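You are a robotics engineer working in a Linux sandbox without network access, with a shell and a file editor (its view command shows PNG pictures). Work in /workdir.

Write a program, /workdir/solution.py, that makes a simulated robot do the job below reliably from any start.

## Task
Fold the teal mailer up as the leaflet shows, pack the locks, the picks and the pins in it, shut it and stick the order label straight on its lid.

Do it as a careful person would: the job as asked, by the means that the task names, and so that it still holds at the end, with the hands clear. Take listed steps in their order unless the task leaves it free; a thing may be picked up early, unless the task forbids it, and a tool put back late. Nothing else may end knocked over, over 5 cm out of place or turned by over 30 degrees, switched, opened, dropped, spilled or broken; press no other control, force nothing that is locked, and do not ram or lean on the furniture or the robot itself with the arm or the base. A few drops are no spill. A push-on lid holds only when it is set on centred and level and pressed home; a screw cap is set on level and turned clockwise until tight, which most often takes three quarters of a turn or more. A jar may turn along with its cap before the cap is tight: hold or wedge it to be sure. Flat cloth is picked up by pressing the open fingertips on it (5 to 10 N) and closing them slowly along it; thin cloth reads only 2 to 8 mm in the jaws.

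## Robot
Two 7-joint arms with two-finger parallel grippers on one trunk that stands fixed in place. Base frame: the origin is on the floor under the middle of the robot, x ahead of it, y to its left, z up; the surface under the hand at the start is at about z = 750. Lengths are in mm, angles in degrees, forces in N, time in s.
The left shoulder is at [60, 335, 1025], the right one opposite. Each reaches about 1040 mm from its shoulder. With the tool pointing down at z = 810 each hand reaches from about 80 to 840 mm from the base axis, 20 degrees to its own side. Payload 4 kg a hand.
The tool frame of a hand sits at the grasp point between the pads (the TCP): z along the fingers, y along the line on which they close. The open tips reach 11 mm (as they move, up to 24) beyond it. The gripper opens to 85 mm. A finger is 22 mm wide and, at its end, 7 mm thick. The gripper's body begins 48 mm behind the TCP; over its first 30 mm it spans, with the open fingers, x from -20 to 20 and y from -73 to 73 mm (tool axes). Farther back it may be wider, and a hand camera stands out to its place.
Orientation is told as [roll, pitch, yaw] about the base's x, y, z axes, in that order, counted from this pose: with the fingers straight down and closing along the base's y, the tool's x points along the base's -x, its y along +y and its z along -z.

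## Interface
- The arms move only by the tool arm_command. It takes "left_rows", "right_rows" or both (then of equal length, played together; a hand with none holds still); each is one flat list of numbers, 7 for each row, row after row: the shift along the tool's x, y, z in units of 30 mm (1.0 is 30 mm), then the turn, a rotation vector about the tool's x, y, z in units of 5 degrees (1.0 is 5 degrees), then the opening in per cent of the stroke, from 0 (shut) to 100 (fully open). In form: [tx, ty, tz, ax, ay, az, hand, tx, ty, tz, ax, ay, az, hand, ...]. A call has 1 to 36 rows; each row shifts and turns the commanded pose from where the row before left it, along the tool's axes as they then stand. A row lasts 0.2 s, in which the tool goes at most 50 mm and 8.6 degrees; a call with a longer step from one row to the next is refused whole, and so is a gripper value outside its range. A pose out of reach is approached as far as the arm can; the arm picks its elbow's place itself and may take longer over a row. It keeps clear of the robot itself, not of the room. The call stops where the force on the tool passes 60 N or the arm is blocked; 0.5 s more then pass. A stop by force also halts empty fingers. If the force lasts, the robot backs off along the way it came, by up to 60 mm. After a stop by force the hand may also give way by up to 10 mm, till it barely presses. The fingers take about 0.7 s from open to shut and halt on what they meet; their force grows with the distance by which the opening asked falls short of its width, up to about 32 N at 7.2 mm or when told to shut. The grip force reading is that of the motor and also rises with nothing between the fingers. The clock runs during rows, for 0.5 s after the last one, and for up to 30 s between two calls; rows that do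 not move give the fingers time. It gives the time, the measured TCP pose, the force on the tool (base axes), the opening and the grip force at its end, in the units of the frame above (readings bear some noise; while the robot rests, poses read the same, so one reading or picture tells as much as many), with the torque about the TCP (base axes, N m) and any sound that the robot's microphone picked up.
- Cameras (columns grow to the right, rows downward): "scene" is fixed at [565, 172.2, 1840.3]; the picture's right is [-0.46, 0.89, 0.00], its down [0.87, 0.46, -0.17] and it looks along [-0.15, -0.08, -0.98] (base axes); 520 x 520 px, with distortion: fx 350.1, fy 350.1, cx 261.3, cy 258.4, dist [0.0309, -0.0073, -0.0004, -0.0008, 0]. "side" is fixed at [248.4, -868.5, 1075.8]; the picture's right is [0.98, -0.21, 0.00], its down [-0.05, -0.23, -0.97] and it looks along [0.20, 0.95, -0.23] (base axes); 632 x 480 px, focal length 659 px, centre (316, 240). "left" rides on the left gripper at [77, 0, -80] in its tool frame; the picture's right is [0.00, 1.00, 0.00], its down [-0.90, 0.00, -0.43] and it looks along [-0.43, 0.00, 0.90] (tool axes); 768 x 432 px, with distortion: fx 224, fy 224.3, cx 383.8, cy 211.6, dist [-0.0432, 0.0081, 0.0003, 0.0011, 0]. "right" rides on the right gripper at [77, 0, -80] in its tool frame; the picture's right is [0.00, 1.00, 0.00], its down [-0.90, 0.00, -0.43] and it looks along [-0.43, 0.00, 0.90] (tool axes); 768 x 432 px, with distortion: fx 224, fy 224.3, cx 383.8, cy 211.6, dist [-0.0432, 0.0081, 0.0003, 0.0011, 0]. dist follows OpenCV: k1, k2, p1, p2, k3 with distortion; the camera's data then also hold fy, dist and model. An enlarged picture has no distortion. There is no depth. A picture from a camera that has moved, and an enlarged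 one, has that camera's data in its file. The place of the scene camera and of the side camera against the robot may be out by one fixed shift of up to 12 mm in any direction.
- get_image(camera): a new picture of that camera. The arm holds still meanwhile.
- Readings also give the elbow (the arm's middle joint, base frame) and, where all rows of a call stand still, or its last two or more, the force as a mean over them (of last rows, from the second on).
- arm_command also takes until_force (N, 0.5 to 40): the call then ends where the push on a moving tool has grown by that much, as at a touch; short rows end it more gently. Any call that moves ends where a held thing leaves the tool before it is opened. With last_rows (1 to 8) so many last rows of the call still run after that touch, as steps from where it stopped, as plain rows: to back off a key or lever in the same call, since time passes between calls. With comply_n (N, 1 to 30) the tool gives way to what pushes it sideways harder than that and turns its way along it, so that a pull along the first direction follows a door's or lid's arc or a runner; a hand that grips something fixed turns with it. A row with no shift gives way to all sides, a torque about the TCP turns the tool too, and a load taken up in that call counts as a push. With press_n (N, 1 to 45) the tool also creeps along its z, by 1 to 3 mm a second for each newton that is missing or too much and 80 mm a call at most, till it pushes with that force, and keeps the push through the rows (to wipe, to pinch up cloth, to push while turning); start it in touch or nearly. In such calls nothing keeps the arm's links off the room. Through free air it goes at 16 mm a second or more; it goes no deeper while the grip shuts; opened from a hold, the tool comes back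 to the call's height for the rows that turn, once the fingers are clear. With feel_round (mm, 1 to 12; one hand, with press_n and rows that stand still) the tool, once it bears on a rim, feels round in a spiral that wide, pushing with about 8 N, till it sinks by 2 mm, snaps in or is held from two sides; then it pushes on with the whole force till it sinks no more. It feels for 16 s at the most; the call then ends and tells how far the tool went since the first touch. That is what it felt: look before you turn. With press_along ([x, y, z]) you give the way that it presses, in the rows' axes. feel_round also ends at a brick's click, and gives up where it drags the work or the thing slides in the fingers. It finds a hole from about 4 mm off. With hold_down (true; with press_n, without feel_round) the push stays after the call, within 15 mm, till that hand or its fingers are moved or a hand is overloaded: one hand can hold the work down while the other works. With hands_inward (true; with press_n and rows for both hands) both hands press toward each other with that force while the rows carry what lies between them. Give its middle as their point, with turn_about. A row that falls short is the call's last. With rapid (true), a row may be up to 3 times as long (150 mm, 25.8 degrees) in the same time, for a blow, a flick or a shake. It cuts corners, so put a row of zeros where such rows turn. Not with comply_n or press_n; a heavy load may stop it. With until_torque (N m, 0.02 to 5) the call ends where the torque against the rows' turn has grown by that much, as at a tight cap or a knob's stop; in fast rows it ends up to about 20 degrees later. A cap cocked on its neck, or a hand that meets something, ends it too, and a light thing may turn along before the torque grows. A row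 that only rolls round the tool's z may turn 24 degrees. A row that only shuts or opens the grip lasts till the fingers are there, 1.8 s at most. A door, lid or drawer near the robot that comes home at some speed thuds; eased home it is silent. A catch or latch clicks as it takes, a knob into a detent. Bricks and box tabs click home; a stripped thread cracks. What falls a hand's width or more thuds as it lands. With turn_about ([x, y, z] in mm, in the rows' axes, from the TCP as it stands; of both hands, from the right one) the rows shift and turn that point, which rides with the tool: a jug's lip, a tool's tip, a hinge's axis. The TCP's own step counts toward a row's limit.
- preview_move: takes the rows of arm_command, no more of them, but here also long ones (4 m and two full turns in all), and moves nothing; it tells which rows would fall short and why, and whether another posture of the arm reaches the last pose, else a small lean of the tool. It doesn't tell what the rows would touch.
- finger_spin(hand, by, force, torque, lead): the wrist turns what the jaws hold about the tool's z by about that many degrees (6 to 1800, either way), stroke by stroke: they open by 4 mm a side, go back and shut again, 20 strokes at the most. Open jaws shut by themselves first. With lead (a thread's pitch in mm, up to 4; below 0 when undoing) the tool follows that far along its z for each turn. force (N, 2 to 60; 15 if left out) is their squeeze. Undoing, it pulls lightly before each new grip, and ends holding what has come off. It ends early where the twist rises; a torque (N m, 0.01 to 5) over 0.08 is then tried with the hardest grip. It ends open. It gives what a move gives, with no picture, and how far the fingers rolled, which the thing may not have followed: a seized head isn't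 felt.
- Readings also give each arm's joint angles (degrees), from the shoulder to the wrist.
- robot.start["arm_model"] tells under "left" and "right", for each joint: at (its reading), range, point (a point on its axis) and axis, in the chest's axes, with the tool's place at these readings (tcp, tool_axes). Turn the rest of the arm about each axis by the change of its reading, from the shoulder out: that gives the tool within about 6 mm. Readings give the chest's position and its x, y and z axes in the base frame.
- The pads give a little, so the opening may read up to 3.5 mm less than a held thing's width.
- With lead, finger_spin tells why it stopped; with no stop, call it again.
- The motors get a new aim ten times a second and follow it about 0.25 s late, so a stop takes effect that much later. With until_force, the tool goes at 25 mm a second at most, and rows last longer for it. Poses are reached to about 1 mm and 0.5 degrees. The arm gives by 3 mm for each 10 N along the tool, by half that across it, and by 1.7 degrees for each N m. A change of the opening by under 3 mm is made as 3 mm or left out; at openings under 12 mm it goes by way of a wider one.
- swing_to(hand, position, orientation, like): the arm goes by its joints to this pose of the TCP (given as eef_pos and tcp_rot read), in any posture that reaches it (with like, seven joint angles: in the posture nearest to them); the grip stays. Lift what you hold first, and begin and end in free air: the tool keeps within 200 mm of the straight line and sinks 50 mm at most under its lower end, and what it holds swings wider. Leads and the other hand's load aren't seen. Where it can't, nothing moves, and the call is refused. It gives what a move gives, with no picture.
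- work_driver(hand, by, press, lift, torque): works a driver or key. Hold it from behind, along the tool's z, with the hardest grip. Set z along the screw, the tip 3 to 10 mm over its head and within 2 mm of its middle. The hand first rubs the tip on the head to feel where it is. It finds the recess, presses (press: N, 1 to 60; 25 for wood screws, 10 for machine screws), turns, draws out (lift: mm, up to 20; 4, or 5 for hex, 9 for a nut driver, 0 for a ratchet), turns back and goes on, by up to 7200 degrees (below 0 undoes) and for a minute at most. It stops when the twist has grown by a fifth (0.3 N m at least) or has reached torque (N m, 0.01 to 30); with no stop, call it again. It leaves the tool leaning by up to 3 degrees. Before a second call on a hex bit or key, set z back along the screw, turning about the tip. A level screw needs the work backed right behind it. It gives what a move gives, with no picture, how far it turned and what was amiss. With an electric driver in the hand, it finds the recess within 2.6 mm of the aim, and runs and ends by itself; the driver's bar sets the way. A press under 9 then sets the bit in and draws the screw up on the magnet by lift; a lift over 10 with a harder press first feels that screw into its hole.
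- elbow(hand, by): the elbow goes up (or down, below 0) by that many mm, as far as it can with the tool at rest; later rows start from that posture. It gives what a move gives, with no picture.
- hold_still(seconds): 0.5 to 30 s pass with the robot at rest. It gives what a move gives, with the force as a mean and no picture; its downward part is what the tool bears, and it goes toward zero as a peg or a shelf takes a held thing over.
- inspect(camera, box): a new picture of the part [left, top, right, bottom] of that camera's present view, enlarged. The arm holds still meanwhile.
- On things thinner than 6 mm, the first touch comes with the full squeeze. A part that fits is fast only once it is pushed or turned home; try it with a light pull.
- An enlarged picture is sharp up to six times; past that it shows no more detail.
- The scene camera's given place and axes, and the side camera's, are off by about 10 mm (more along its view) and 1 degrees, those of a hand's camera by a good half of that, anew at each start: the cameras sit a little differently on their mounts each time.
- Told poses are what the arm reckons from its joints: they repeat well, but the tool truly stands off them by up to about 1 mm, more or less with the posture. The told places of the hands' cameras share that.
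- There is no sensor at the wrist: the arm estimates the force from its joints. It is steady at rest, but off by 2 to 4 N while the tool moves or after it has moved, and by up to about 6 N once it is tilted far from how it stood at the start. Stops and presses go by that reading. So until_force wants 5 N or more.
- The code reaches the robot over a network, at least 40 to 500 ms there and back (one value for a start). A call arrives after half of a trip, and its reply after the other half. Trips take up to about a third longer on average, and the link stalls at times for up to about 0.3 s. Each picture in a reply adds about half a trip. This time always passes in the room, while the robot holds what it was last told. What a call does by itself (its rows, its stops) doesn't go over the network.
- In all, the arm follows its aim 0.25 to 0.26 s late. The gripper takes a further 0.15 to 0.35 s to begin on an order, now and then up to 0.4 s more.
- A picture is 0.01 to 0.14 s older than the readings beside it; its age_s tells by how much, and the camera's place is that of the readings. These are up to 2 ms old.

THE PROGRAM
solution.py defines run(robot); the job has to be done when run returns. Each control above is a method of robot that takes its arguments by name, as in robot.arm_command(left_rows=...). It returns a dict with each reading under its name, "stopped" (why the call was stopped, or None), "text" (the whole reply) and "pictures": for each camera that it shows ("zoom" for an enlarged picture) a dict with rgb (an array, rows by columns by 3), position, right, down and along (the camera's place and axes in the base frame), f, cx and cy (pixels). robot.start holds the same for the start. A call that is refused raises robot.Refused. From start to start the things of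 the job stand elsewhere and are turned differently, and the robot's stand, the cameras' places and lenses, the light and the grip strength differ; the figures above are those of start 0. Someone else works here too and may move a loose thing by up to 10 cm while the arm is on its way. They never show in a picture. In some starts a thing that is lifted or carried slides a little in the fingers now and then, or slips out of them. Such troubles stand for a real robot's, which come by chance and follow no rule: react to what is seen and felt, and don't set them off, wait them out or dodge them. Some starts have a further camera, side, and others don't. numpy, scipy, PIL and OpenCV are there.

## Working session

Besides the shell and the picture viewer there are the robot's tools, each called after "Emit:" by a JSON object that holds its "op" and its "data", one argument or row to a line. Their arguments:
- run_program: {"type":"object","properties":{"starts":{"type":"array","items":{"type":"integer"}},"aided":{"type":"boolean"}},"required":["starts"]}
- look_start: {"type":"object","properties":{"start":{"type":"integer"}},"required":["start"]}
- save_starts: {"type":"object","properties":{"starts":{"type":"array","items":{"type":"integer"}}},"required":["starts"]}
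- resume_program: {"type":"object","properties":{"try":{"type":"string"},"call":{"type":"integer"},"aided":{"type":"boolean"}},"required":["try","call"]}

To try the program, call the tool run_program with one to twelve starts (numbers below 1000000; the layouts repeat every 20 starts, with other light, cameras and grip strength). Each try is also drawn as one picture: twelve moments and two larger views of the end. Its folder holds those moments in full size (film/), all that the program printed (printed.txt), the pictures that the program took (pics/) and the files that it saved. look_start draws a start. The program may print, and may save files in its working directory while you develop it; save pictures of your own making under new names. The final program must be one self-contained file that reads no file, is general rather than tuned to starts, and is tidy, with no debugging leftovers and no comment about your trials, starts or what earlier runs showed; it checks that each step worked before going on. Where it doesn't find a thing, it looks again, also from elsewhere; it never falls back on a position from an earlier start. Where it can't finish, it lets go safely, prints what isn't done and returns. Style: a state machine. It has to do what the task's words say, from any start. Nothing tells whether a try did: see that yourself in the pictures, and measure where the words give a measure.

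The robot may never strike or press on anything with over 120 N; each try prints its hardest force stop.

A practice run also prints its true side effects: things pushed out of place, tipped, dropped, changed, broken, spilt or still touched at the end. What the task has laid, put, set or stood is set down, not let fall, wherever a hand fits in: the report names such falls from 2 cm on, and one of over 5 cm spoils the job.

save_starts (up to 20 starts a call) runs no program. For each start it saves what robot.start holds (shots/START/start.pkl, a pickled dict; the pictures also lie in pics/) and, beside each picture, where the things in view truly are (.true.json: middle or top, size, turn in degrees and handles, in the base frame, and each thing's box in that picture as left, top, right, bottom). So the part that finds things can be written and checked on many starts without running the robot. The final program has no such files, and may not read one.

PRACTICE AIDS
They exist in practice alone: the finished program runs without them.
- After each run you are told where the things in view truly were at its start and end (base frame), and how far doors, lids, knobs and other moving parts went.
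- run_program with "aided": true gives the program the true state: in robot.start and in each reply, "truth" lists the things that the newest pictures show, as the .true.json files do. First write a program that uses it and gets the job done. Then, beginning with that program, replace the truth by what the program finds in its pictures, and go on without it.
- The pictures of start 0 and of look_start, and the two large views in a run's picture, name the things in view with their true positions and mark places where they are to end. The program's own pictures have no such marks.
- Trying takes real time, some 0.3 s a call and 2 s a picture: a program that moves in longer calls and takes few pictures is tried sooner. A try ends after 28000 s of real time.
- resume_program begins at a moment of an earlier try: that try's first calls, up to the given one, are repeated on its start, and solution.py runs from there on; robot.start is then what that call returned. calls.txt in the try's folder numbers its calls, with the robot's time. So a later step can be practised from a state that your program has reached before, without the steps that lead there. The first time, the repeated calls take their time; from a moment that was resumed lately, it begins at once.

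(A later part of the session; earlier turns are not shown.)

```bash
cd /workdir && cat src/c_sight.py; cat dev/mk2.py; cat dev/part.sh; cat dev/ed.py; ls dev; ls runs | tail -30
```

```text
# ---------------------------------------------------------------- shapes

CARD = 2.7
HALF = CARD / 2
# A flat convex piece: its outline and, for a flap, its parent, a point of its crease and the way it points.
Panel = namedtuple("Panel", "outline parent crease outward", defaults=(None, None, None))


def mirrored(half):
    return half + [(-u, v) for u, v in reversed(half)]


def mailer_panels():
    """The die-cut blank as it lies flat."""
    panels = {
        "floor": Panel(mirrored([(88, -51.5), (88, 51.5)])),
        "front": Panel(mirrored([(85, -51.5), (85, -106.5)]), "floor", (0, -51.5), -V),
        "back": Panel(mirrored([(85, 51.5), (85, 107)]), "floor", (0, 51.5), V),
        "lid": Panel(mirrored([(77.5, 107), (77.5, 207)]), "back", (0, 107), V),
        "tuck": Panel(mirrored([(73, 207), (73, 234), (69, 246), (60, 254), (50, 256)]), "lid", (0, 207), V),
    }
    for side, name in HAND.items():
        def flap(outline, parent, crease):
            return Panel([(side * u, v) for u, v in outline], parent, (side * crease, 0), side * U)
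        ear = [(85, 54.7), (85, 105), (108, 103.7), (133, 89), (133, 54.7)]
        wing = [(77.5, 108.8), (93, 113.7), (110, 130.7), (123.5, 151.5), (123.5, 184.5), (77.5, 200.5)]
        panels[name + " front ear"] = flap([(u, -v) for u, v in ear], "front", 85)
        panels[name + " back ear"] = flap(ear, "back", 85)
        panels[name + " wing"] = flap(wing, "lid", 77.5)
        panels[name + " outer"] = flap([(88, -53.5), (88, 53.5), (143.4, 53.5), (143.4, -53.5)], "floor", 88)
        panels[name + " top"] = flap([(143.4, -49.3), (143.4, 49.3), (150, 49.3), (150, -49.3)], name + " outer", 143.4)
        panels[name + " inner"] = flap([(150, -49.2), (150, 49.2), (204, 46), (204, -46)], name + " top", 150)
    return panels


def block_panels(length, width, height):
    """The top of a block and its four sides, hung from the top's edges."""
    a, b = length / 2, width / 2
    panels = {"top": Panel(mirrored([(a, -b), (a, b)]))}
    for sign in (-1, 1):
        panels[f"end{sign}"] = Panel([(sign * u, v) for u, v in ((a, -b), (a, b), (a + height, b), (a + height, -b))],
                                     "top", (sign * a, 0), sign * U)
        panels[f"side{sign}"] = Panel(mirrored([(a, sign * b), (a, sign * (b + height))]), "top", (0, sign * b), sign * V)
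    return panels


class Thing:
    """Hinged panels of one colour. The state holds x, y, z, yaw, pitch and the angle of each flap."""

    def __init__(self, name, colour, panels, thickness=0.0, spacing=8.0, folded=0.0):
        self.name, self.colour, self.panels, self.thickness = name, colour, panels, thickness
        self.state = dict(x=0.0, y=0.0, z=BENCH_Z, yaw=0.0, pitch=0.0, **{key: folded for key in list(panels)[1:]})
        self.corners = {key: np.pad(np.array(panel.outline, float), ((0, 0), (0, 1))) for key, panel in panels.items()}
        self.rims = {key: self.rim(corners, spacing) for key, corners in self.corners.items()}

    @staticmethod
    def rim(corners, spacing):
        """Points along an outline, clear of its corners, with the direction of the edge and its outward normal."""
        samples = []
        for a, b in zip(corners, np.roll(corners, -1, 0)):
            length, along = np.linalg.norm(b - a), unit(b - a)
            normal = np.cross(along, W)
            normal *= np.sign(normal @ (a - corners.mean(0)))
            count = max(1, round((length - 8) / spacing))
            samples += [(a + along * (4 + (length - 8) * (i + 0.5) / count), along, normal) for i in range(count)]
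        return np.array(samples).transpose(1, 0, 2)

    @property
    def frame(self):
        return Frame(*(self.state[key] for key in ("x", "y", "z", "yaw")))

    @frame.setter
    def frame(self, frame):
        self.state.update(zip(("x", "y", "z", "yaw"), (*frame.origin, frame.yaw)))

    def placements(self, state):
        """Rotation and offset that take each panel from the flat drawing to the base frame."""
        placed = {}
        for key, panel in self.panels.items():
            if panel.parent is None:
                placed[key] = (turn(W, state["yaw"]) @ turn(V, state["pitch"]),
                               vec(state["x"], state["y"], state["z"] + self.thickness / 2))
            else:
                axes, offset = placed[panel.parent]
                fold, crease = turn(np.cross(panel.outward, W), state[key]), vec(*panel.crease, 0)
                placed[key] = axes @ fold, offset + axes @ (crease - fold @ crease)
        return placed

    def silhouette(self, view):
        """The rim points that the view shows against the background.

        Returns for each its panel, its place on that panel and the outward normal in the picture."""
        faces, found = [], []
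        for key, (axes, offset) in self.placements(self.state).items():
            middle = offset + axes @ self.corners[key].mean(0)
            face = W * math.copysign(self.thickness / 2, axes[:, 2] @ (view.position - middle))
            faces.append(view.ideal(offset + (self.corners[key] + face) @ axes.T))
            points, along, normals = self.rims[key]
            placed = offset + (points + face) @ axes.T
            outward = view.normals(view.ideal, placed, along @ axes.T, normals @ axes.T)
            found.append((np.full(len(points), key), points + face, view.ideal(placed) + 3 * outward,
                          view.normals(view.project, placed, along @ axes.T, normals @ axes.T), view.shows(placed)))
        keys, points, beyond, normals, keep = map(np.concatenate, zip(*found))
        for face in faces:
            edges, offsets = np.roll(face, -1, 0) - face, beyond[:, None] - face
            sides = edges[:, 0] * offsets[..., 1] - edges[:, 1] * offsets[..., 0]
            keep &= ~((sides > 0).all(1) | (sides < 0).all(1))
        return keys[keep], points[keep], normals[keep]

    def cover(self, view):
        """Which pixels of the view's half-size picture the thing covers."""
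        mask = np.zeros(view.evidence(self.colour).shape, np.uint8)
        for key, (axes, offset) in self.placements(self.state).items():
            corners = (view.ideal(offset + self.corners[key] @ axes.T) + view.centre) / 2
            cv2.fillConvexPoly(mask, np.round(np.clip(corners, -4000, 4000) * 8).astype(np.int32), 1, shift=3)
        return mask > 0

    def place(self, state, keys, points):
        placed = np.empty_like(points)
        for key, (axes, offset) in self.placements(state).items():
            mine = keys == key
            placed[mine] = offset + points[mine] @ axes.T
        return placed


# ---------------------------------------------------------------- sight

def colour_map(rgb, colour):
    """How strongly each pixel has the colour, whatever its brightness."""
    r, g, b = rgb.transpose(2, 0, 1)
    if colour == "bright":
        return np.log(rgb.mean(2) + 12) / 2.2
    excess = {"teal": lambda: np.minimum(g, b) - r - abs(g - b) / 2,
              "not teal": lambda: r + abs(g - b) / 2 - np.minimum(g, b),
              "red": lambda: r - np.maximum(g, b) - abs(g - b) / 2,
              "blue": lambda: 1.3 * (b - np.maximum(r, g)),
              "yellow": lambda: np.minimum(r, g) - b - abs(r - g) / 2}[colour]()
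    return excess / (rgb.max(2) + 25)


class View:
    """One picture, with its camera's place and the error of that camera's mount (shift, then turn)."""

    def __init__(self, picture, mount):
        self.rgb, self.mount, self.maps = np.asarray(picture["rgb"], np.float32), mount, {}
        self.position = vec(*picture["position"])
        self.axes = np.array([picture[key] for key in ("right", "down", "along")], float)
        self.focal = vec(picture["f"], picture.get("fy", picture["f"]))
        self.centre = vec(picture["cx"], picture["cy"]) - 0.5
        self.lens = picture.get("dist", [0.0] * 5)

    def ideal(self, points):
        """Pixel offsets from the centre as a lens without distortion would give them."""
        seen = ((points - self.position) @ self.axes.T - self.mount[:3]) @ spin(np.radians(self.mount[3:]))
        return self.focal * seen[..., :2] / np.maximum(seen[..., 2:], 1.0)

    def project(self, points):
        return self.distorted(self.ideal(points))

    def distorted(self, offsets):
        x, y = np.moveaxis(np.clip(offsets / self.focal, -3, 3), -1, 0)
        k1, k2, p1, p2, k3 = self.lens
        r2 = x * x + y * y
        radial = 1 + r2 * (k1 + r2 * (k2 + r2 * k3))
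        return self.centre + self.focal * np.stack([x * radial + 2 * p1 * x * y + p2 * (r2 + 2 * x * x),
                                                    y * radial + 2 * p2 * x * y + p1 * (r2 + 2 * y * y)], -1)

    def shows(self, points):
        pixels = self.project(points)
        inside = (pixels > 4).all(-1) & (pixels < vec(*self.rgb.shape[1::-1]) - 5).all(-1)
        return inside & (np.abs(self.ideal(points) / self.focal) < 2.2).all(-1)

    @staticmethod
    def normals(projection, points, along, outward):
        at = projection(points)
        normals = (projection(points + along) - at)[:, ::-1] * (1, -1)
        normals *= np.where(((projection(points + outward) - at) * normals).sum(1) < 0, -1, 1)[:, None]
        return normals / (np.linalg.norm(normals, axis=1, keepdims=True) + 1e-9)

    def sample(self, colour, pixels):
        if colour not in self.maps:
            self.maps[colour] = cv2.GaussianBlur(colour_map(self.rgb, colour), (0, 0), 0.7)
        flat = pixels.reshape(-1, 2).astype(np.float32)
        grid = np.pad(flat, ((0, -len(flat) % 1024), (0, 0))).reshape(-1, 1024, 2)
        values = cv2.remap(self.maps[colour], grid, None, cv2.INTER_LINEAR, borderMode=cv2.BORDER_REPLICATE)
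        return values.ravel()[:len(flat)].reshape(pixels.shape[:-1])

    def evidence(self, colour):
        """A half-size picture without distortion: +1 on the colour, -1 off it, 0 where it is too dark to tell."""
        if (colour, "evidence") not in self.maps:
            height, width = self.rgb.shape[:2]
            flat = np.stack(np.meshgrid(np.arange(0, width, 2), np.arange(0, height, 2)), -1) - self.centre
            pixels = self.distorted(flat)
            lit = self.sample("bright", pixels) > math.log(40) / 2.2
            self.maps[colour, "evidence"] = np.where(self.sample(colour, pixels) > 0.22, 1.0, -1.0 * lit)
        return self.maps[colour, "evidence"]

    def edges(self, colour, pixels, normals, reach):
        """Where the colour ends along each normal within so many pixels, and whether it does."""
        steps = np.arange(-reach - 2, reach + 2.1, 0.5)
        profile = self.sample(colour, pixels[:, None] + steps[:, None] * normals[:, None])
        fall = profile[:, :-6] - profile[:, 6:]
        best = fall[:, 1:-1].argmax(1) + 1
        before, peak, after = (fall[np.arange(len(fall)), best + k] for k in (-1, 0, 1))
        offset = steps[best + 3] + 0.25 * (before - after) / np.minimum(before - 2 * peak + after, -1e-6)
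        return pixels + offset[:, None] * normals, (peak > 0.16) & (peak >= before) & (peak >= after)


Match = namedtuple("Match", "view keys points normals targets")


class Sight:
    """Finds things by fitting their silhouettes to the edges in pictures."""

    def __init__(self, robot):
        self.robot = robot
        self.mounts = {camera: np.zeros(6) for camera in ("left", "right", "scene")}

    def view(self, camera, reply=None):
        reply = reply or self.robot.get_image(camera=camera)
        return View(reply["pictures"][camera], self.mounts[camera])

    @staticmethod
    def matches(thing, views, reach):
        """Pairs silhouette points with nearby edges; also tells how many points there were."""
        found, total = [], 0
        for view in views:
            keys, points, normals = thing.silhouette(view)
            if len(keys):
                targets, good = view.edges(thing.colour, view.project(thing.place(thing.state, keys, points)), normals, reach)
                found.append(Match(view, keys[good], points[good], normals[good], targets[good]))
                total += len(keys)
        return found, total

    @staticmethod
    def misses(thing, state, matches):
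        return np.concatenate([((m.view.project(thing.place(state, m.keys, m.points)) - m.targets) * m.normals).sum(1)
                               for m in matches] + [np.zeros(0)])

    def fit(self, thing, views, doubts, reaches=(6, 3, 2), cameras=()):
        """Adjusts the parts of the state named in doubts, and the mounts of the cameras, to the views.

        Returns the share of the silhouette that then lies on an edge."""
        names = list(doubts)
        start = np.concatenate([[thing.state[name] for name in names], [0.0], np.zeros(6 * len(cameras))])
        spread = np.concatenate([[doubts[name] for name in names], [0.4], np.tile([6, 6, 6, 0.7, 0.7, 0.7], len(cameras))])
        values = start.copy()
        for index, camera in enumerate(cameras):
            values[len(names) + 1 + 6 * index:][:6] = self.mounts[camera]

        def adopt(trial):
            thing.state.update(zip(names, map(float, trial)))
            for number, name in enumerate(cameras):
                self.mounts[name][:] = trial[len(names) + 1 + 6 * number:][:6]

        for reach in reaches:
            matches, _ = self.matches(thing, views, reach)

            def residuals(trial):
                adopt(trial)
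                miss = self.misses(thing, thing.state, matches) + trial[len(names)]
                softened = np.sign(miss) * np.sqrt(np.log1p((miss / (0.3 * reach)) ** 2)) * 0.3 * reach
                return np.concatenate([softened, (trial - start) / spread])

            values = least_squares(residuals, values, x_scale=spread, max_nfev=12).x
            adopt(values)
        matches, total = self.matches(thing, views, 2)
        return np.sum(np.abs(self.misses(thing, thing.state, matches) + values[len(names)]) < 1.2) / max(total, 1)

    @staticmethod
    def scan(thing, views, name, values, expected):
        """Sets one angle to the value at which the thing best covers its colour; in doubt, near the expected one."""
        def merit(value):
            thing.state[name] = value
            return sum(view.evidence(thing.colour)[thing.cover(view)].sum() for view in views) - 0.5 * abs(value - expected)
        thing.state[name] = float(max(values, key=merit))

    @staticmethod
    def search(thing, views, radius, turns, step, pivot=(0, 0, 0)):
        """Moves the thing to the shift and turn about the pivot at which most of its outline has an edge."""
        pivot = thing.frame.to_base(pivot)
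        span = np.arange(-radius, radius + 0.1, step)
        shifts = np.stack(np.meshgrid(span, span, [0.0]), -1).reshape(-1, 3)
        scores = np.zeros((len(turns), len(shifts)))
        for view in views:
            keys, points, normals = thing.silhouette(view)
            if not len(keys):
                continue
            pick = slice(None, None, len(keys) // 70 + 1)
            placed = thing.place(thing.state, keys[pick], points[pick])
            # The shift along the bench that moves each point outward in the picture.
            outward = np.stack([((view.project(placed + axis) - view.project(placed)) * normals[pick]).sum(1)
                                for axis in (U, V, np.zeros(3))], 1)
            outward *= step / (np.linalg.norm(outward, axis=1, keepdims=True) + 1e-9)
            for index, by in enumerate(turns):
                inner, outer = (view.sample(thing.colour, view.project(
                    pivot + (placed + way * outward - pivot) @ turn(W, by).T + shifts[:, None])) for way in (-1, 1))
                scores[index] += np.clip(inner - outer, -0.35, 0.35).mean(1)
        index, place = np.unravel_index(scores.argmax(), scores.shape)
        frame = thing.frame
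        thing.frame = Frame(*(pivot + turn(W, turns[index]) @ (frame.origin - pivot) + shifts[place]), frame.yaw + turns[index])

    @staticmethod
    def patches(views, colour, z):
        """A 4 mm grid of points on a level plane over the bench, and which of them a view shows in the colour."""
        grid = np.stack(np.meshgrid(np.arange(120, 900, 4), np.arange(-750, 900, 4), [z]), -1)[:, :, 0]
        seen = np.any([view.shows(grid) & (view.sample(colour, view.project(grid)) > 0.3) for view in views], 0)
        return grid, seen.astype(np.float32)

    def densest(self, views, colour, z):
        """The point of the bench around which the views show most of the colour."""
        grid, seen = self.patches(views, colour, z)
        return grid.reshape(-1, 3)[cv2.GaussianBlur(seen, (0, 0), 20).argmax()]

    def blobs(self, view, colour, z):
        """The middles of lone patches of the colour that have about the size of the goods, the likeliest first."""
        grid, seen = self.patches([view], colour, z)
        merit = cv2.GaussianBlur(seen, (0, 0), 3) - 1.5 * cv2.GaussianBlur(seen, (0, 0), 10)
        peaks = (merit > 0.12) & (merit == cv2.dilate(merit, np.ones((11, 11), np.uint8)))
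        return grid[peaks][np.argsort(-merit[peaks])][:4]


"""mk2.py final | mk2.py [strict] [stop=state] [from=run_dir:call]"""
import sys,glob
src=''.join(open(f).read() for f in sorted(glob.glob('/workdir/src/[a-z]_*.py')))
if 'final' not in sys.argv:
    o=dict(a.split('=',1) for a in sys.argv[1:] if '=' in a); snap=b''
    if 'from' in o:
        r,n=o['from'].split(':'); snap=open(f'/workdir/runs/{r}/snap{int(n):03d}.pkl','rb').read()
    src+=f"\n_AT={o.get('at')!r}\n_STOP={o.get('stop')!r}\n_STRICT={'strict' in sys.argv}\n_SNAP={snap!r}\n"+open('/workdir/dev/hook.py').read()
open('/workdir/solution.py','w').write(src)
compile(src,'solution.py','exec')
#!/bin/bash
# part.sh run from to [width]
awk -v a="== $2" -v b="== $3" 'index($0,a)==1{p=1} index($0,b)==1&&p&&index($0,a)!=1{exit} p' /workdir/runs/$1/log.txt | sed -E 's/ (locks|picks|pins)\([^)]*\)//g; s/ [LR](front|back)_ear=8[0-9]\/(89|90)\??//g; s/ sw[lr]=-?[0-9]+//g' | grep -v ' elbow | $' | sed -E 's/ !stops so far: [0-9]+, the hardest at [0-9]+ N//' | cut -c1-${4:-170}
def sub(f,a,b):
    f='/workdir/'+f; s=open(f).read(); assert s.count(a)==1,(f,a[:60],s.count(a)); open(f,'w').write(s.replace(a,b))
def between(f,a,b,new):
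    f='/workdir/'+f; s=open(f).read(); assert s.count(a)==1,(f,a[:60],s.count(a)); i=s.index(a); j=s.index(b,i) if b else len(s); open(f,'w').write(s[:i]+new+s[j:])
e1.py
e2.py
e3.py
e4.py
e5.py
e6.py
e7.py
ed.py
fitk.py
hook.py
jl.py
layouts.pkl
lib0.py
log.sh
m1.py
mk.py
mk2.py
mock.py
off.py
part.sh
sheet.py
show.py
st.py
st_old.py
vis.py
056_start0
056_start11
056_start16
056_start18
056_start2
056_start5
057_start0
058_start0
059_start0
060_start0
061_start15
061_start16
061_start2
061_start9
062_start16
063_start16
064_start16
065_start16
066_start16
067_start16
068_start16
069_start16
070_start15
070_start2
070_start4
070_start9
071_start13
071_start17
071_start18
071_start2
```

```bash
cd /workdir && cat dev/hook.py; nproc; free -g
```

```text
# ======== dev hook
import builtins as _b, sys as _sys, pickle as _pk, time as _tm
np.set_printoptions(precision=1,suppress=True,linewidth=200)
def LOG(*a):
    with open('log.txt','a') as f: _b.print(*a,file=f)
def _key(n): return n.replace('teal mailer ','').replace(' wall','').replace('lid wing','wing')
def _short(n): return n.replace('right ','R').replace('left ','L').replace(' ','_')
class Spy:
    def __init__(s,r,n=0): s.r=r; s.start=r.start; s.Refused=r.Refused; s.n=n; s.seen={}; s.job=None; s.truth={}; s.fresh={}; s.note(r.start,'start')
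    def note(s,out,name):
        t={_key(x['name']):x for x in out.get('truth') or []}; s.truth.update(t); s.fresh.update({k:s.n for k in t})
        j=s.job
        if out.get('pictures'):
            pk={k:{**v,'rgb':cv2.imencode('.png',np.asarray(v['rgb'],np.uint8))[1]} for k,v in out['pictures'].items() if k!='side'}
            _pk.dump(dict(pics=pk,truth=dict(s.truth),state=dict(j.box.state) if j else None,mounts={k:v.copy() for k,v in j.sight.mounts.items()} if j else None,where=s.where()),open(f'view{s.n:03d}.pkl','wb'))
        txt=[]
        for k,x in t.items():
            if k=='teal mailer' and j:
                c=j.box.frame.to_local(x['centre']); st=f"box({c[0]:.0f},{c[1]:.0f},{c[2]:.0f};{wrap(x['yaw']-j.box.frame.yaw):.0f})".replace('-0','0')+(f" tilt{x['tilt']}" if x['tilt'] else '')
                key=(tuple(x['centre']),x['yaw'],x['tilt'])
                o=s.seen.get(k)
                if o is None or np.abs(np.subtract(o[0],key[0])).max()>1.5 or abs(o[1]-key[1])>1.5: txt.append(st); s.seen[k]=key
            elif 'now' in x and x['name'].startswith('teal'):
                if abs(s.seen.get(k,0)-x['now'])>=2.5: txt.append(f"{_short(k)}={x['now']:.0f}"); s.seen[k]=x['now']
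            elif k in('locks','pins','picks','order label') and j:
                o=s.seen.get(k); key=(x['centre'],x['yaw'],x['tilt'])
                if o is not None and (np.abs(np.subtract(o[0],key[0])).max()>2.5 or abs(o[1]-key[1])>2.5):
                    c=j.box.frame.to_local(x['centre']); txt.append(f"{k}({c[0]:.0f},{c[1]:.0f},{c[2]:.0f};{wrap(x['yaw']-j.box.frame.yaw):.0f},t{x['tilt']:.0f})"); s.seen[k]=key
                if o is None: s.seen[k]=key
        return ' '.join(sorted(txt))
    def where(s):
        f=_sys._getframe(); out=[]
        while f:
            if isinstance(f.f_locals.get('self'),Job) and f.f_code.co_name not in('run','<lambda>','<listcomp>','move','fly','look','step','observe2'): out.append((f.f_code.co_name,f.f_lineno))
            f=f.f_back
        return out[0][0] if out else ''
    def __getattr__(s,name):
        def call(**kw):
            out=getattr(s.r,name)(**kw); s.n+=1; j=s.job; txt=f'#{s.n} {s.where()}'
            if name=='arm_command':
                old=j.arms.reply; j.arms.reply=out
                for sd,h in HAND.items():
                    if h+'_rows' in kw:
                        t=j.tip(sd); F=j.box.frame.axes.T@out[h+'_wrist_force']; g=kw[h+'_rows'][-1]*.85
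                        txt+=f" {h[0]}[{t[0]:.0f} {t[1]:.0f} {t[2]:.0f}]"+(f" F({F[0]:.0f} {F[1]:.0f} {F[2]:.0f})" if np.abs(F).max()>4.5 else '')+(f" op{out[h+'_opening']:.1f}"+(f"/{out[h+'_finger_force']:.0f}N" if g>1 else '') if out[h+'_opening']>g+.6 and g<75 else '')
                        q=out[h+'_joint angles']
                        if max(abs(q[k]) for k in (0,2,4,6))>165 or q[3]>141 or q[3]<12 or abs(q[5])>112: txt+=f' q{np.round(q).astype(int).tolist()}'
                j.arms.reply=old
            if name in('arm_command','elbow'):
                old=j.arms.reply; j.arms.reply=out
                for sd,h in HAND.items():
                    p=j.arms.measured(sd); wr=p.tcp-WRIST_TO_TCP*p.axes[:,2]; o=unit(wr-SHOULDER[sd]); e=vec(*out[h+'_elbow'])-SHOULDER[sd]; up=unit(W-o*o[2])
                    sw=math.degrees(math.atan2(e@np.cross(up,o),e@up))
                    if abs(sw-s.seen.get(h,0))>(15 if name!='elbow' else 2): txt+=f' sw{h[0]}={sw:.0f}'; s.seen[h]=sw
                j.arms.reply=old
            if name!='arm_command': txt+=' '+{'get_image':'look','hold_still':'wait'}.get(name,name)
            extra=['!'+l[:190] for l in out['text'].split('\n') if not l.startswith(('stops so far','left_','right_','chest','time_s','left joints','right joints'))] if name!='get_image' else []
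            tr=s.note(out,name)
            if name in('arm_command','elbow','swing_to'):
                with open('joints.txt','a') as f: _b.print(s.n,s.where(),name[:3],*[np.round(out[h+'_joint angles']).astype(int).tolist() for h in HAND.values()],file=f)
            if name in('arm_command','elbow') or extra or tr: LOG(txt,'|',tr,*extra)
            return out
        return call
def _seen(job,spy,tag):
    b=job.box; x=spy.truth.get('teal mailer'); txt=f'  SEEN {tag}'
    if x:
        c=b.frame.to_local(x['centre']); txt+=f" err({c[0]:.1f},{c[1]:.1f};{wrap(x['yaw']-b.frame.yaw):.1f})"
    for k in list(b.panels)[1:]:
        t=spy.truth.get(k,{}).get('now')
        if t is not None and abs(t-b.state[k])>4: txt+=f" {_short(k)}={b.state[k]:.0f}/{t:.0f}"+('' if spy.n-spy.fresh[k]<3 else '?')
    LOG(txt)
_fit=Sight.fit; _T0=_tm.time()
def run(robot):
    snap=_pk.loads(_SNAP) if _SNAP else None
    spy=Spy(robot,snap['n'] if snap else 0); job=Job(spy); spy.job=job
    def fit(self,thing,*a,**k):
        t0=_tm.process_time(); r=_fit(self,thing,*a,**k); tag=f'{thing.name} {r:.2f} {_tm.process_time()-t0:.1f}s'
        if thing is job.box: _seen(job,spy,tag)
        else:
            x=spy.truth.get({'label':'order label'}.get(thing.name,thing.name)); c=thing.frame.to_local(x['centre'])+(0,0,8*(thing.name!='label')) if x else thing.frame.origin
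            LOG('  SEEN',tag,c,f"{wrap((x['yaw'] if x else 0)-thing.frame.yaw,180):.1f}")
        return r
    Sight.fit=fit
    
    if snap:
        job.state=snap['state']; spy.start={**robot.start,'arm_model':snap['model']}; spy.seen=snap['seen']
        job.arms.poses={k:Pose(*v) for k,v in snap['poses'].items()}
        for k,v in snap['mounts'].items(): job.sight.mounts[k][:]=v
        for t in _things(job): t.state.update(snap['things'].get(t.name,{}))
        job.holds={k:Hold(Aim(*h[0]),[Aim(*w) for w in h[1]],h[2] if len(h)>2 else {}) for k,h in snap['holds'].items()}; job.loads.update({k:Aim(*a) for k,a in snap.get('loads',{}).items()})
        job.place=Frame(*snap['place']) if snap['place'] else None
        job.__dict__.update(snap['plain'])
        if _AT: job.state=_AT
        for k in HAND:
            m=job.arms.measured(k)
            if k not in job.holds and np.linalg.norm(m.tcp-job.arms.poses[k].tcp)>4: job.arms.poses[k]=m; LOG('pose reset',k)
    states=job.states
    def wrapped(name,f):
        def step():
            LOG(f"== {name} #{spy.n} t={job.arms.reply['time_s']:.0f} try {job.attempt} real={_tm.time()-_T0:.0f}")
            _pk.dump(dict(n=spy.n,state=name,model=spy.start['arm_model'],seen=spy.seen,poses={k:tuple(v) for k,v in job.arms.poses.items()},mounts=job.sight.mounts,things={t.name:t.state for t in _things(job)},
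                holds={k:(tuple(h.aim),[tuple(w) for w in h.way_out],h.springs) for k,h in job.holds.items()},loads={k:tuple(a) for k,a in job.loads.items()},place=(*job.place.origin,job.place.yaw) if job.place else None,
                plain={k:v for k,v in job.__dict__.items() if isinstance(v,(int,float,str,list,set,tuple)) and k!='attempt'}),open(f'snap{spy.n:03d}.pkl','wb'))
            if name==_STOP: raise SystemExit
            try: return f()
            except (Setback,robot.Refused) as e:
                LOG('SETBACK',e)
                if _STRICT: raise SystemExit
                raise
        return step
    job.states={k:wrapped(k,f) for k,f in states.items()}
    try: job.run()
    except SystemExit: pass
    LOG('time',job.arms.reply['time_s'],f'real={_tm.time()-_T0:.0f}')
def _things(job): return [job.box,job.label,*getattr(job,'goods',{}).values()]
2
               total        used        free      shared  buff/cache   available
Mem:               3           0           3           0           0           3
Swap:              0           0           0
```

```bash
cd /workdir && dev/part.sh 071_start13 "roll the right side" "make room" 200 | head -120
```

```text
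== roll the right side #145 t=368 try 0 real=921
#146 iron_side r[189 -11 53] | 
#147 iron_side r[95 -11 67] | Rfront_ear=89 Rinner=34 Router=85
#148 iron_side r[78 -12 55] F(-1 0 31) | Rinner=42 Router=89 Rtop=94
#149 iron_side wait | Rtop=98
#150 iron_side r[149 -11 119] | Rinner=31 Router=50 Rtop=54
#151 roll_side r[194 -11 110] | 
#152 roll_side r[185 -11 58] | Rfront_ear=85
#153 roll_side r[81 -11 13] op17.1/5N | Rfront_ear=89 Rinner=93 Router=89 Rtop=77 front=87
#154 lock_side r[85 -11 13] op9.6/4N | Rinner=106 Rtop=74
#155 lock_side r[85 -13 3] F(2 -2 14) op9.6/4N | Rinner=98 Rtop=82 !heard: click
#156 lock_side r[84 -11 3] | 
#157 lock_side r[84 -12 63] | box(0,-1,4;0) tilt3
#158 lock_side r[84 -14 57] F(-3 -6 37) | Rinner=84 Rtop=95 box(0,-1,1;0)
#159 lock_side r[85 -12 88] | box(0,-1,4;0) tilt3
#160 let_go l[-146 113 86] q[-2, 86, -9, 19, -41, 117, 64] | box(1,1,2;1) lid=-26
#162 observe l[-161 -51 149] r[166 -28 147] | 
  SEEN mailer 0.78 0.9s err(-0.8,-0.6;0.4) Ltop=19/1 Linner=12/30 Rinner=93/84
== roll the left side #164 t=414 try 0 real=1040
#165 pinch r[84 -11 86] | 
#166 pinch r[84 -11 26] | 
#167 pinch r[84 -11 24] F(1 -0 8) op9.6 | back=88
#168 observe l[-160 -50 149] | 
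  SEEN mailer 0.76 0.5s err(-1.5,-2.5;-0.8) Ltop=20/1 Linner=13/30 Rinner=93/86
#170 iron_side l[-189 -12 54] | 
#171 iron_side l[-95 -13 68] | Lfront_ear=89 Linner=35 Louter=86
#172 iron_side l[-77 -14 52] F(1 2 20) | Linner=83 Louter=82 Ltop=47
#173 iron_side wait | Linner=87
#174 iron_side l[-149 -12 120] | Linner=46 Ltop=26
#176 roll_side l[-195 -12 110] | 
#177 roll_side l[-184 -12 60] | Louter=48
#178 roll_side l[-82 -12 15] | Lback_ear=90 Linner=118 Louter=90 Ltop=54 box(1,-2,2;-1)
#179 lock_side l[-85 -12 15] op9.9/9N | Linner=122
#180 lock_side l[-85 -12 6] F(-3 2 14) op9.3/9N | Ltop=60
#181 lock_side l[-83 -12 7] | Linner=111 Ltop=50
#182 lock_side l[-84 -12 66] | Lback_ear=87 Lfront_ear=84 Linner=82 Louter=40 Ltop=35 box(-1,-4,2;-1)
#183 lock_side l[-85 -14 57] F(-2 -2 30) | Linner=90 Louter=35
#184 lock_side l[-84 -12 91] | Linner=68 Ltop=31
#185 let_go r[82 -14 86] | 
#186 observe l[-162 -49 150] r[166 -30 149] | Louter=39
  SEEN mailer 0.68 1.0s err(-0.9,-0.7;-0.1) Louter=35/39 Ltop=91/31 Linner=90/68 Rinner=92/86
SETBACK the left wall did not lock
#191 free_hands l[-161 -48 149] | 
#192 free_hands r[165 -25 147] | 
#193 observe l[-161 -51 149] r[166 -29 147] | 
  SEEN mailer 0.73 1.2s err(-0.6,-1.3;-0.1) Lwing=-6/-0 Louter=33/39 Ltop=49/31 Linner=53/68 Rwing=-6/-1
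== roll the left side #195 t=482 try 1 real=1198
#196 pinch r[85 -11 85] | 
#197 pinch r[85 -13 88] | 
#198 pinch r[85 -12 29] | 
#199 pinch r[85 -12 28] F(-2 -1 10) op9.6 | Rinner=87
#200 observe l[-162 -50 149] | 
  SEEN mailer 0.70 0.6s err(-2.4,-3.3;-0.1) Louter=33/39? Ltop=51/31? Linner=54/68
#202 iron_side l[-189 -12 54] | 
#203 iron_side l[-94 -11 69] | Louter=54
#204 iron_side l[-78 -14 57] F(-3 -2 30) | Lback_ear=94 Lfront_ear=90 Linner=93 Ltop=28
#205 iron_side wait | Lback_ear=103 Lfront_ear=99 Louter=57
#206 iron_side l[-149 -13 120] | Linner=68 Ltop=31
#208 roll_side l[-195 -12 111] | 
#210 roll_side l[-184 -12 60] | Louter=51
#211 roll_side l[-81 -11 16] op15.9/2N | Lback_ear=90 Lfront_ear=90 Linner=120 Louter=90 Ltop=50 box(1,-4,1;0)
#212 lock_side l[-85 -12 15] op10.8/11N | Linner=123 Ltop=54
#213 lock_side l[-85 -13 3] F(-3 1 12) op9.3/8N | Linner=119 Ltop=60
#214 lock_side l[-83 -12 5] | Linner=110 Ltop=49 box(-1,-4,2;0)
#215 lock_side l[-84 -12 67] | Lback_ear=87 Lfront_ear=86 Linner=78 Louter=52 Ltop=34
#216 lock_side l[-84 -14 57] F(-3 -3 31) | Linner=88
#217 lock_side l[-84 -11 91] | Linner=71
#218 let_go r[83 -17 89] | 
#219 observe l[-161 -50 149] r[167 -30 150] | 
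  SEEN mailer 0.63 1.0s err(-1.0,-1.5;0.6) Ltop=91/32 Linner=90/71 Rtop=97/93
SETBACK the left wall did not lock
#223 free_hands l[-157 -49 148] | 
#224 free_hands r[168 -26 150] | 
#225 observe l[-160 -53 149] r[168 -28 150] | 
  SEEN mailer 0.73 1.2s err(-0.7,-1.6;0.7) Rtop=97/93
== roll the left side #227 t=554 try 2 real=1377
#228 pinch r[85 -13 88] | 
#229 pinch r[85 -13 29] | 
#230 pinch r[85 -13 28] F(-1 -0 8) op9.6 | 
#231 observe l[-159 -53 149] | 
  SEEN mailer 0.74 0.6s err(-1.6,-3.9;-0.3) Linner=75/71 Rtop=97/93
#233 iron_side l[-188 -12 53] | 
#234 iron_side l[-95 -12 68] | 
#235 iron_side l[-78 -13 57] F(-5 -2 29) | Lback_ear=91 Lfront_ear=89 Linner=93 Louter=55 Ltop=28
#236 iron_side wait | Lback_ear=101 Lfront_ear=99
#237 iron_side l[-150 -11 120] | Linner=71 Ltop=32
#239 roll_side l[-194 -12 111] | 
#240 roll_side l[-184 -11 61] | Louter=52
#241 roll_side l[-81 -11 16] op15.6/2N | Lback_ear=90 Lfront_ear=90 Linner=122 Louter=90 Ltop=49 box(0,-4,1;0)
#242 lock_side l[-84 -12 15] op10.5/12N | Ltop=54
#243 lock_side l[-85 -12 6] F(-3 1 18) op9.3/11N | Ltop=60
#244 lock_side l[-82 -12 9] | Linner=110 Ltop=50
#245 lock_side l[-84 -12 66] | Lback_ear=87 Lfront_ear=86 Linner=78 Louter=51 Ltop=34 box(-2,-4,1;0)
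#246 lock_side l[-84 -13 57] F(-3 -3 31) | Linner=86
#247 lock_side l[-83 -12 90] | Linner=72
#248 let_go r[83 -16 89] | Rtop=92
#249 observe l[-160 -53 150] r[168 -27 151] | 
  SEEN mailer 0.62 1.0s err(0.1,-1.3;0.4) Ltop=91/33 Linner=90/72 Rtop=98/92
SETBACK the left wall did not lock
#254 free_hands l[-158 -51 150] | 
#255 free_hands r[169 -24 152] | 
#256 observe l[-160 -54 150] r[168 -25 151] | 
  SEEN mailer 0.73 1.1s err(0.0,-0.8;0.4) Rtop=97/92
== roll the left side #258 t=626 try 3 real=1545
#259 pinch r[86 -13 89] | 
#260 pinch r[85 -13 29] | 
#261 pinch r[85 -13 29] F(-1 -1 9) op9.6 | box(1,-1,2;-1)
#262 observe l[-160 -54 150] | 
  SEEN mailer 0.78 0.5s err(-1.8,-4.3;-0.6) Linner=76/72 Rtop=98/92
#264 iron_side l[-188 -11 54] | 
#265 iron_side l[-94 -12 69] | 
#266 iron_side l[-78 -13 57] F(-3 -0 30) | Linner=93 Louter=55 Ltop=28
#267 iron_side wait | Lback_ear=98 Lfront_ear=97
#268 iron_side l[-149 -11 120] | Linner=72 Ltop=32
#270 roll_side l[-194 -11 111] | 
#272 roll_side l[-183 -11 60] | Louter=52
#273 roll_side l[-82 -11 15] op15.9/2N | Lback_ear=90 Lfront_ear=90 Linner=121 Louter=90 Ltop=49 box(0,-4,2;-1)
#274 lock_side l[-84 -11 15] op11.1/12N | Ltop=53
#275 lock_side l[-85 -13 3] F(-4 -1 10) op9.6/4N | Ltop=59
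#276 lock_side l[-82 -11 5] | Linner=110 Ltop=49
```

```bash
cd /workdir && awk '$1>=150' runs/071_start17/joints.txt | cut -d']' -f1 | head -70; grep -n "SETBACK\|^==" runs/071_start17/log.txt | tail -14
```

```text
150 iron_side arm [5, 52, -12, 97, -50, 66, 92
151 iron_side elb [5, 52, -12, 97, -50, 66, 92
152 iron_side arm [5, 52, -12, 97, -49, 66, 92
153 iron_side arm [5, 52, -12, 97, -49, 66, 92
155 iron_side arm [5, 52, -12, 97, -49, 66, 92
156 roll_side arm [5, 52, -12, 97, -49, 66, 92
157 roll_side arm [5, 52, -12, 97, -49, 66, 92
158 roll_side arm [5, 52, -12, 97, -50, 66, 92
159 lock_side arm [5, 52, -12, 97, -50, 66, 92
160 lock_side arm [5, 52, -12, 97, -50, 66, 92
161 lock_side arm [5, 52, -12, 97, -50, 66, 92
162 lock_side arm [5, 52, -12, 97, -50, 66, 92
163 lock_side arm [5, 52, -12, 97, -50, 66, 92
164 lock_side arm [5, 52, -12, 97, -50, 66, 92
165 let_go arm [-2, 59, -8, 88, -44, 80, 88
166 observe arm [-2, 11, -23, 142, -66, 32, 128
169 pinch arm [-2, 11, -23, 143, -66, 32, 128
170 pinch arm [-2, 11, -23, 143, -66, 32, 128
171 pinch arm [-2, 11, -23, 142, -66, 32, 128
172 observe arm [-2, 10, -23, 143, -66, 32, 129
174 iron_side arm [-4, 27, -32, 142, -66, 10, 41
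175 iron_side arm [24, 25, -19, 134, -63, 12, 20
176 iron_side arm [53, 38, -11, 100, 15, 55, -74
178 iron_side arm [14, 14, -29, 128, -8, 29, -36
179 roll_side arm [-33, 25, -59, 141, -26, 15, 3
180 roll_side elb [-13, 16, -32, 142, -54, 24, 32
181 roll_side arm [-15, 32, -40, 142, -66, 10, 44
182 roll_side arm [19, 51, -57, 113, -122, -50, 70
183 lock_side arm [19, 51, -57, 114, -122, -50, 70
184 lock_side arm [20, 52, -56, 114, -120, -49, 69
185 lock_side arm [20, 52, -56, 114, -120, -49, 68
186 lock_side arm [16, 47, -63, 111, -129, -57, 76
187 lock_side arm [16, 47, -62, 111, -128, -56, 74
188 lock_side arm [14, 45, -66, 110, -132, -60, 78
189 let_go arm [14, 45, -66, 110, -132, -60, 78
190 observe elb [42, 28, -19, 110, -167, -44, 111
191 observe arm [-39, 55, -99, 142, -110, -34, 164
192 observe elb [-41, 46, -93, 142, -119, -24, 175
195 pinch arm [-41, 46, -93, 142, -119, -24, 175
196 pinch arm [-41, 46, -93, 142, -119, -24, 175
197 pinch arm [-41, 47, -93, 142, -119, -24, 175
198 make_room arm [-41, 46, -93, 142, -119, -24, 175
199 make_room arm [-41, 47, -93, 142, -119, -24, 175
200 observe elb [-41, 47, -93, 142, -119, -24, 175
201 observe arm [-43, 62, -101, 137, -115, -42, 176
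203 free_hands arm [-43, 63, -102, 137, -114, -43, 175
204 free_hands arm [-43, 63, -102, 137, -114, -43, 175
205 observe elb [-43, 63, -102, 137, -114, -43, 175
206 observe arm [-40, 64, -103, 136, -112, -47, 172
208 free_hands arm [-40, 64, -103, 136, -112, -46, 172
209 free_hands arm [-40, 64, -103, 136, -112, -46, 172
210 observe elb [-41, 61, -100, 136, -114, -42, 175
211 observe arm [-42, 66, -104, 135, -113, -49, 176
213 free_hands arm [-41, 67, -105, 135, -113, -50, 175
214 free_hands arm [-41, 67, -105, 135, -113, -50, 175
215 observe elb [-42, 66, -104, 135, -113, -49, 176
216 observe arm [-39, 68, -105, 134, -111, -52, 173
218 free_hands arm [-39, 68, -105, 134, -111, -52, 173
219 free_hands arm [-39, 68, -105, 134, -111, -52, 173
1:== find the blank #0 t=0 try 0 real=0
8:== find the label #11 t=25 try 0 real=41
12:== square the blank up #15 t=35 try 0 real=54
30:== fold the front wall #35 t=84 try 0 real=142
46:== crease the lid #51 t=132 try 0 real=243
60:== fold the back wall #64 t=177 try 0 real=334
72:== fold the right ears #76 t=209 try 0 real=419
85:== fold the left ears #90 t=252 try 0 real=536
104:== raise the left side #110 t=316 try 0 real=745
122:== raise the right side #126 t=355 try 0 real=887
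146:== roll the right side #149 t=414 try 0 real=1053
165:== roll the left side #168 t=465 try 0 real=1171
191:== make room #194 t=535 try 0 real=1336
199:SETBACK stopped in row 5 (left hand): the arm was blocked (upper arm on something outside); the commanded pose is now the measured one
```

```bash
cd /workdir && dev/part.sh 071_start18 "crease the tuck" "zzz" 200 | head -24; dev/part.sh 071_start2 "crease the tuck" "fetch the label" 200 | head -90
```

```text
== crease the tuck #260 t=596 try 0 real=1351
#261 observe l[-167 -35 151] r[164 -46 150] | 
  SEEN mailer 0.71 1.1s err(1.4,-1.1;-1.0) Linner=92/85 Rwing=7/1 Router=85/90 Rtop=53/92 Rinner=100/87
#264 take_lid l[-141 113 168] | 
#265 take_lid l[-68 52 111] op3.2 | lid=-1
#266 crease_tuck r[25 83 189] | 
#267 crease_tuck r[26 24 133] | Lwing=25 box(-17,-15,1;-23) lid=7 tuck_flap=9
#269 crease_tuck r[130 23 227] | Lwing=4 box(3,-3,2;-3) lid=-2 tuck_flap=0
#270 observe r[164 -45 150] | 
  SEEN mailer 0.75 0.5s err(2.3,0.7;-0.9) Linner=92/85 Rtop=52/92? Rinner=100/87?
SETBACK the tuck flap stands at -0 degrees
#273 free_hands r[164 -36 150] | 
#274 let_go l[-126 50 167] | Lwing=8 lid=-9
#276 observe l[-165 -40 151] r[165 -40 150] | 
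  SEEN mailer 0.75 1.1s err(1.6,-0.3;-1.0) front=95/89? Linner=90/85 Rtop=54/92 Rinner=104/87
== crease the tuck #278 t=634 try 1 real=1458
#279 observe l[-164 -40 150] r[165 -39 150] | 
  SEEN mailer 0.71 1.1s err(1.3,0.3;-1.2) Linner=90/85 Router=85/90 Rtop=55/92 Rinner=104/87
#282 take_lid l[-141 70 183] | 
#283 take_lid l[-67 52 111] op3.2 | Lwing=2 lid=-1
#284 crease_tuck r[25 83 189] | 
#285 crease_tuck r[25 23 133] | Lwing=27 box(-19,-17,2;-23) lid=6 tuck_flap=10
#287 crease_tuck r[130 22 227] | Lwing=4 box(2,-3,2;-3) lid=-2 tuck_flap=0
#288 observe r[165 -40 150] | 
== crease the tuck #268 t=710 try 0 real=1622
#269 observe l[-162 -47 148] r[166 -34 150] | 
  SEEN mailer 0.71 1.1s err(0.7,0.1;0.4) Linner=91/86 Rinner=93/87
#272 take_lid l[-140 114 166] | 
#273 take_lid l[-68 52 109] op2.9 | lid=-1
#274 crease_tuck r[25 82 190] | 
#275 crease_tuck r[24 21 134] F(-2 -4 5) | tuck_flap=140
#277 crease_tuck r[131 22 227] | tuck_flap=80
#278 observe r[167 -33 151] | 
  SEEN mailer 0.76 0.5s err(1.4,1.4;-0.3) Linner=91/86 Rinner=93/87?
== crease the wings #279 t=744 try 0 real=1708
#280 crease_wings r[174 82 130] | 
#281 crease_wings r[111 77 112] | 
#282 double_wing r[70 24 103] q[-5, 39, 5, 128, -76, 60, 166] | Rwing=120 box(-2,1,2;-1)
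#283 double_wing r[120 50 114] | Rwing=61 box(1,1,2;0)
#284 double_wing r[54 46 104] op17.1/0N | Rwing=154
#285 double_wing r[53 51 103] F(-1 -5 -1) op7.2 | Rwing=172
#286 let_go l[-123 53 165] | box(0,3,2;0)
#287 crease_wings l[-111 97 109] | 
#288 double_wing l[-70 23 101] | Lwing=115
#289 double_wing l[-119 49 112] | Lwing=58
#290 double_wing l[-54 47 100] | Lwing=151 box(2,2,2;0)
#291 double_wing l[-53 51 101] op6.7 | Lwing=172
#292 let_go l[-213 72 140] op40.9/0N | Lwing=91 box(0,2,2;-1)
#294 observe l[-163 -49 148] | 
  SEEN mailer 0.69 0.5s err(1.9,-2.0;-0.4) Lwing=100/91 Linner=90/86? Rinner=93/87
== shut the lid #295 t=783 try 0 real=1849
#296 hold_wall l[-92 -11 65] | 
#297 hold_wall l[-92 -13 54] F(0 -0 27) | 
#298 let_go r[214 71 142] | lid=-16
#299 shut_lid r[11 54 122] | Rwing=104
#301 shut_lid r[10 -43 96] | lid=48
#302 shut_lid r[10 -30 66] F(-1 -3 5) | lid=76 tuck_flap=110
#303 shut_lid r[10 -41 60] op57.7/1N | lid=83 tuck_flap=96
#304 shut_lid r[12 -42 52] op57.7/1N | lid=91 tuck_flap=89
#305 shut_lid r[11 -42 137] op57.7/0N | lid=46 tuck_flap=81
#306 let_go l[-162 -11 135] | 
#307 observe l[-162 -51 148] r[167 -30 150] | 
  SEEN mailer 0.70 1.1s err(1.4,-0.5;-0.5) Linner=90/86 Rwing=92/103 Rinner=92/87
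SETBACK the lid flap stands at 50 degrees
#311 free_hands l[-162 -52 146] | 
#312 free_hands r[167 -26 151] | 
#313 observe l[-161 -53 148] r[168 -28 151] | 
  SEEN mailer 0.67 1.2s err(1.5,-1.0;-0.3) Linner=91/86 Rwing=92/103 Rinner=91/87
== shut the lid #315 t=836 try 1 real=1985
#316 hold_wall l[-91 -11 65] | 
#317 hold_wall l[-91 -12 54] F(0 0 27) | 
#318 shut_lid r[11 -33 106] | 
#319 shut_lid r[11 -43 96] | lid=50
#320 shut_lid r[11 -29 66] | lid=77 tuck_flap=105
#321 shut_lid r[11 -41 59] | lid=84 tuck_flap=95
#322 shut_lid r[13 -42 51] op57.7/0N | lid=92 tuck_flap=88
#323 shut_lid r[12 -41 136] | lid=70 tuck_flap=103
#324 let_go l[-161 -10 135] | 
#325 observe l[-160 -54 147] r[169 -27 151] | 
  SEEN mailer 0.67 1.2s err(1.2,-0.9;-0.6) Linner=91/86 Rwing=91/103 Rinner=91/87
SETBACK the lid flap stands at 69 degrees
#329 free_hands l[-160 -53 145] | 
#330 free_hands r[169 -28 152] | 
#331 observe l[-161 -53 148] r[168 -28 151] | 
  SEEN mailer 0.60 1.2s err(1.1,-1.1;-0.6) Linner=91/86 Rwing=91/103 Rinner=91/87
== shut the lid #333 t=887 try 2 real=2080
#334 hold_wall l[-91 -9 65] | 
#335 hold_wall l[-91 -11 55] F(0 1 28) | 
#336 shut_lid r[11 -39 101] | 
#337 shut_lid r[10 -42 96] | 
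#338 shut_lid r[11 -30 65] | lid=87 tuck_flap=93
#339 shut_lid r[11 -41 60] op57.7/0N | 
#340 shut_lid r[12 -42 53] op58.0/1N | lid=90 tuck_flap=90
#341 shut_lid r[11 -41 137] op57.7/0N | 
#342 let_go l[-161 -10 135] | 
#343 observe l[-160 -53 148] r[169 -28 151] | 
  SEEN mailer 0.67 1.1s err(1.0,-0.9;-0.6) lid=86/90? Linner=91/86 Rwing=90/103 Rinner=91/87
```

```bash
cd /workdir && for r in runs/0[4-7]*; do if grep -q "shut_lid" $r/log.txt 2>/dev/null; then echo "--- $r"; grep -E "shut_lid|== shut" $r/log.txt | sed -E 's/ sw[lr]=-?[0-9]+//g; s/ !stops so far: [0-9]+, the hardest at [0-9]+ N//' | grep -v 'elbow' | tail -4 | cut -c1-150; fi; done | tail -70
```

```text
--- runs/069_start16
#292 shut_lid r[9 -25 74] | lid=68 tuck_flap=116
#293 shut_lid r[9 -51 58] | lid=84 tuck_flap=95
#294 shut_lid r[9 -53 51] F(-1 1 5) | lid=91 tuck_flap=88
#295 shut_lid r[10 -52 135] | 
--- runs/070_start15
#339 shut_lid r[10 -25 72] | box(0,13,1;1) lid=72 locks(-51,11,11;-89,t0) picks(42,11,11;-90,t0) pins(-6,20,11;-89,t0) tuck_flap=80
#340 shut_lid r[10 -52 60] | box(3,8,1;-1) lid=83 locks(-49,7,11;-91,t0) picks(43,4,11;-92,t0) pins(-4,14,11;-91,t0) tuck_flap=66
#341 shut_lid r[10 -50 56] F(0 2 13) | tuck_flap=54
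#342 shut_lid r[11 -52 134] | box(5,1,1;-2) lid=47 locks(-47,1,11;-91,t0) picks(46,-3,11;-92,t0) pins(-1,8,11;-92,t0) tuck_flap=61
--- runs/070_start4
#297 shut_lid r[11 -25 73] | 
#298 shut_lid r[12 -52 58] | 
#299 shut_lid r[13 -53 51] | 
#300 shut_lid r[11 -52 135] | 
--- runs/070_start9
#341 shut_lid r[9 -22 82] F(5 3 15) op38.7/7N | box(0,6,1;1) lid=61 locks(-47,1,11;-88,t0) picks(43,3,11;-88,t0) pins(-3,5,11;-88,t0) tuck_flap=102
#342 shut_lid r[9 -51 60] F(2 0 6) | box(1,4,1;1) lid=83 picks(43,-0,11;-89,t0) tuck_flap=64
#343 shut_lid r[9 -50 56] F(2 4 13) | tuck_flap=56
#344 shut_lid r[10 -52 134] | lid=46 pins(-2,2,11;-89,t0) tuck_flap=63
--- runs/071_start2
#338 shut_lid r[11 -30 65] | lid=87 tuck_flap=93
#339 shut_lid r[11 -41 60] op57.7/0N | 
#340 shut_lid r[12 -42 53] op58.0/1N | lid=90 tuck_flap=90
#341 shut_lid r[11 -41 137] op57.7/0N | 
```

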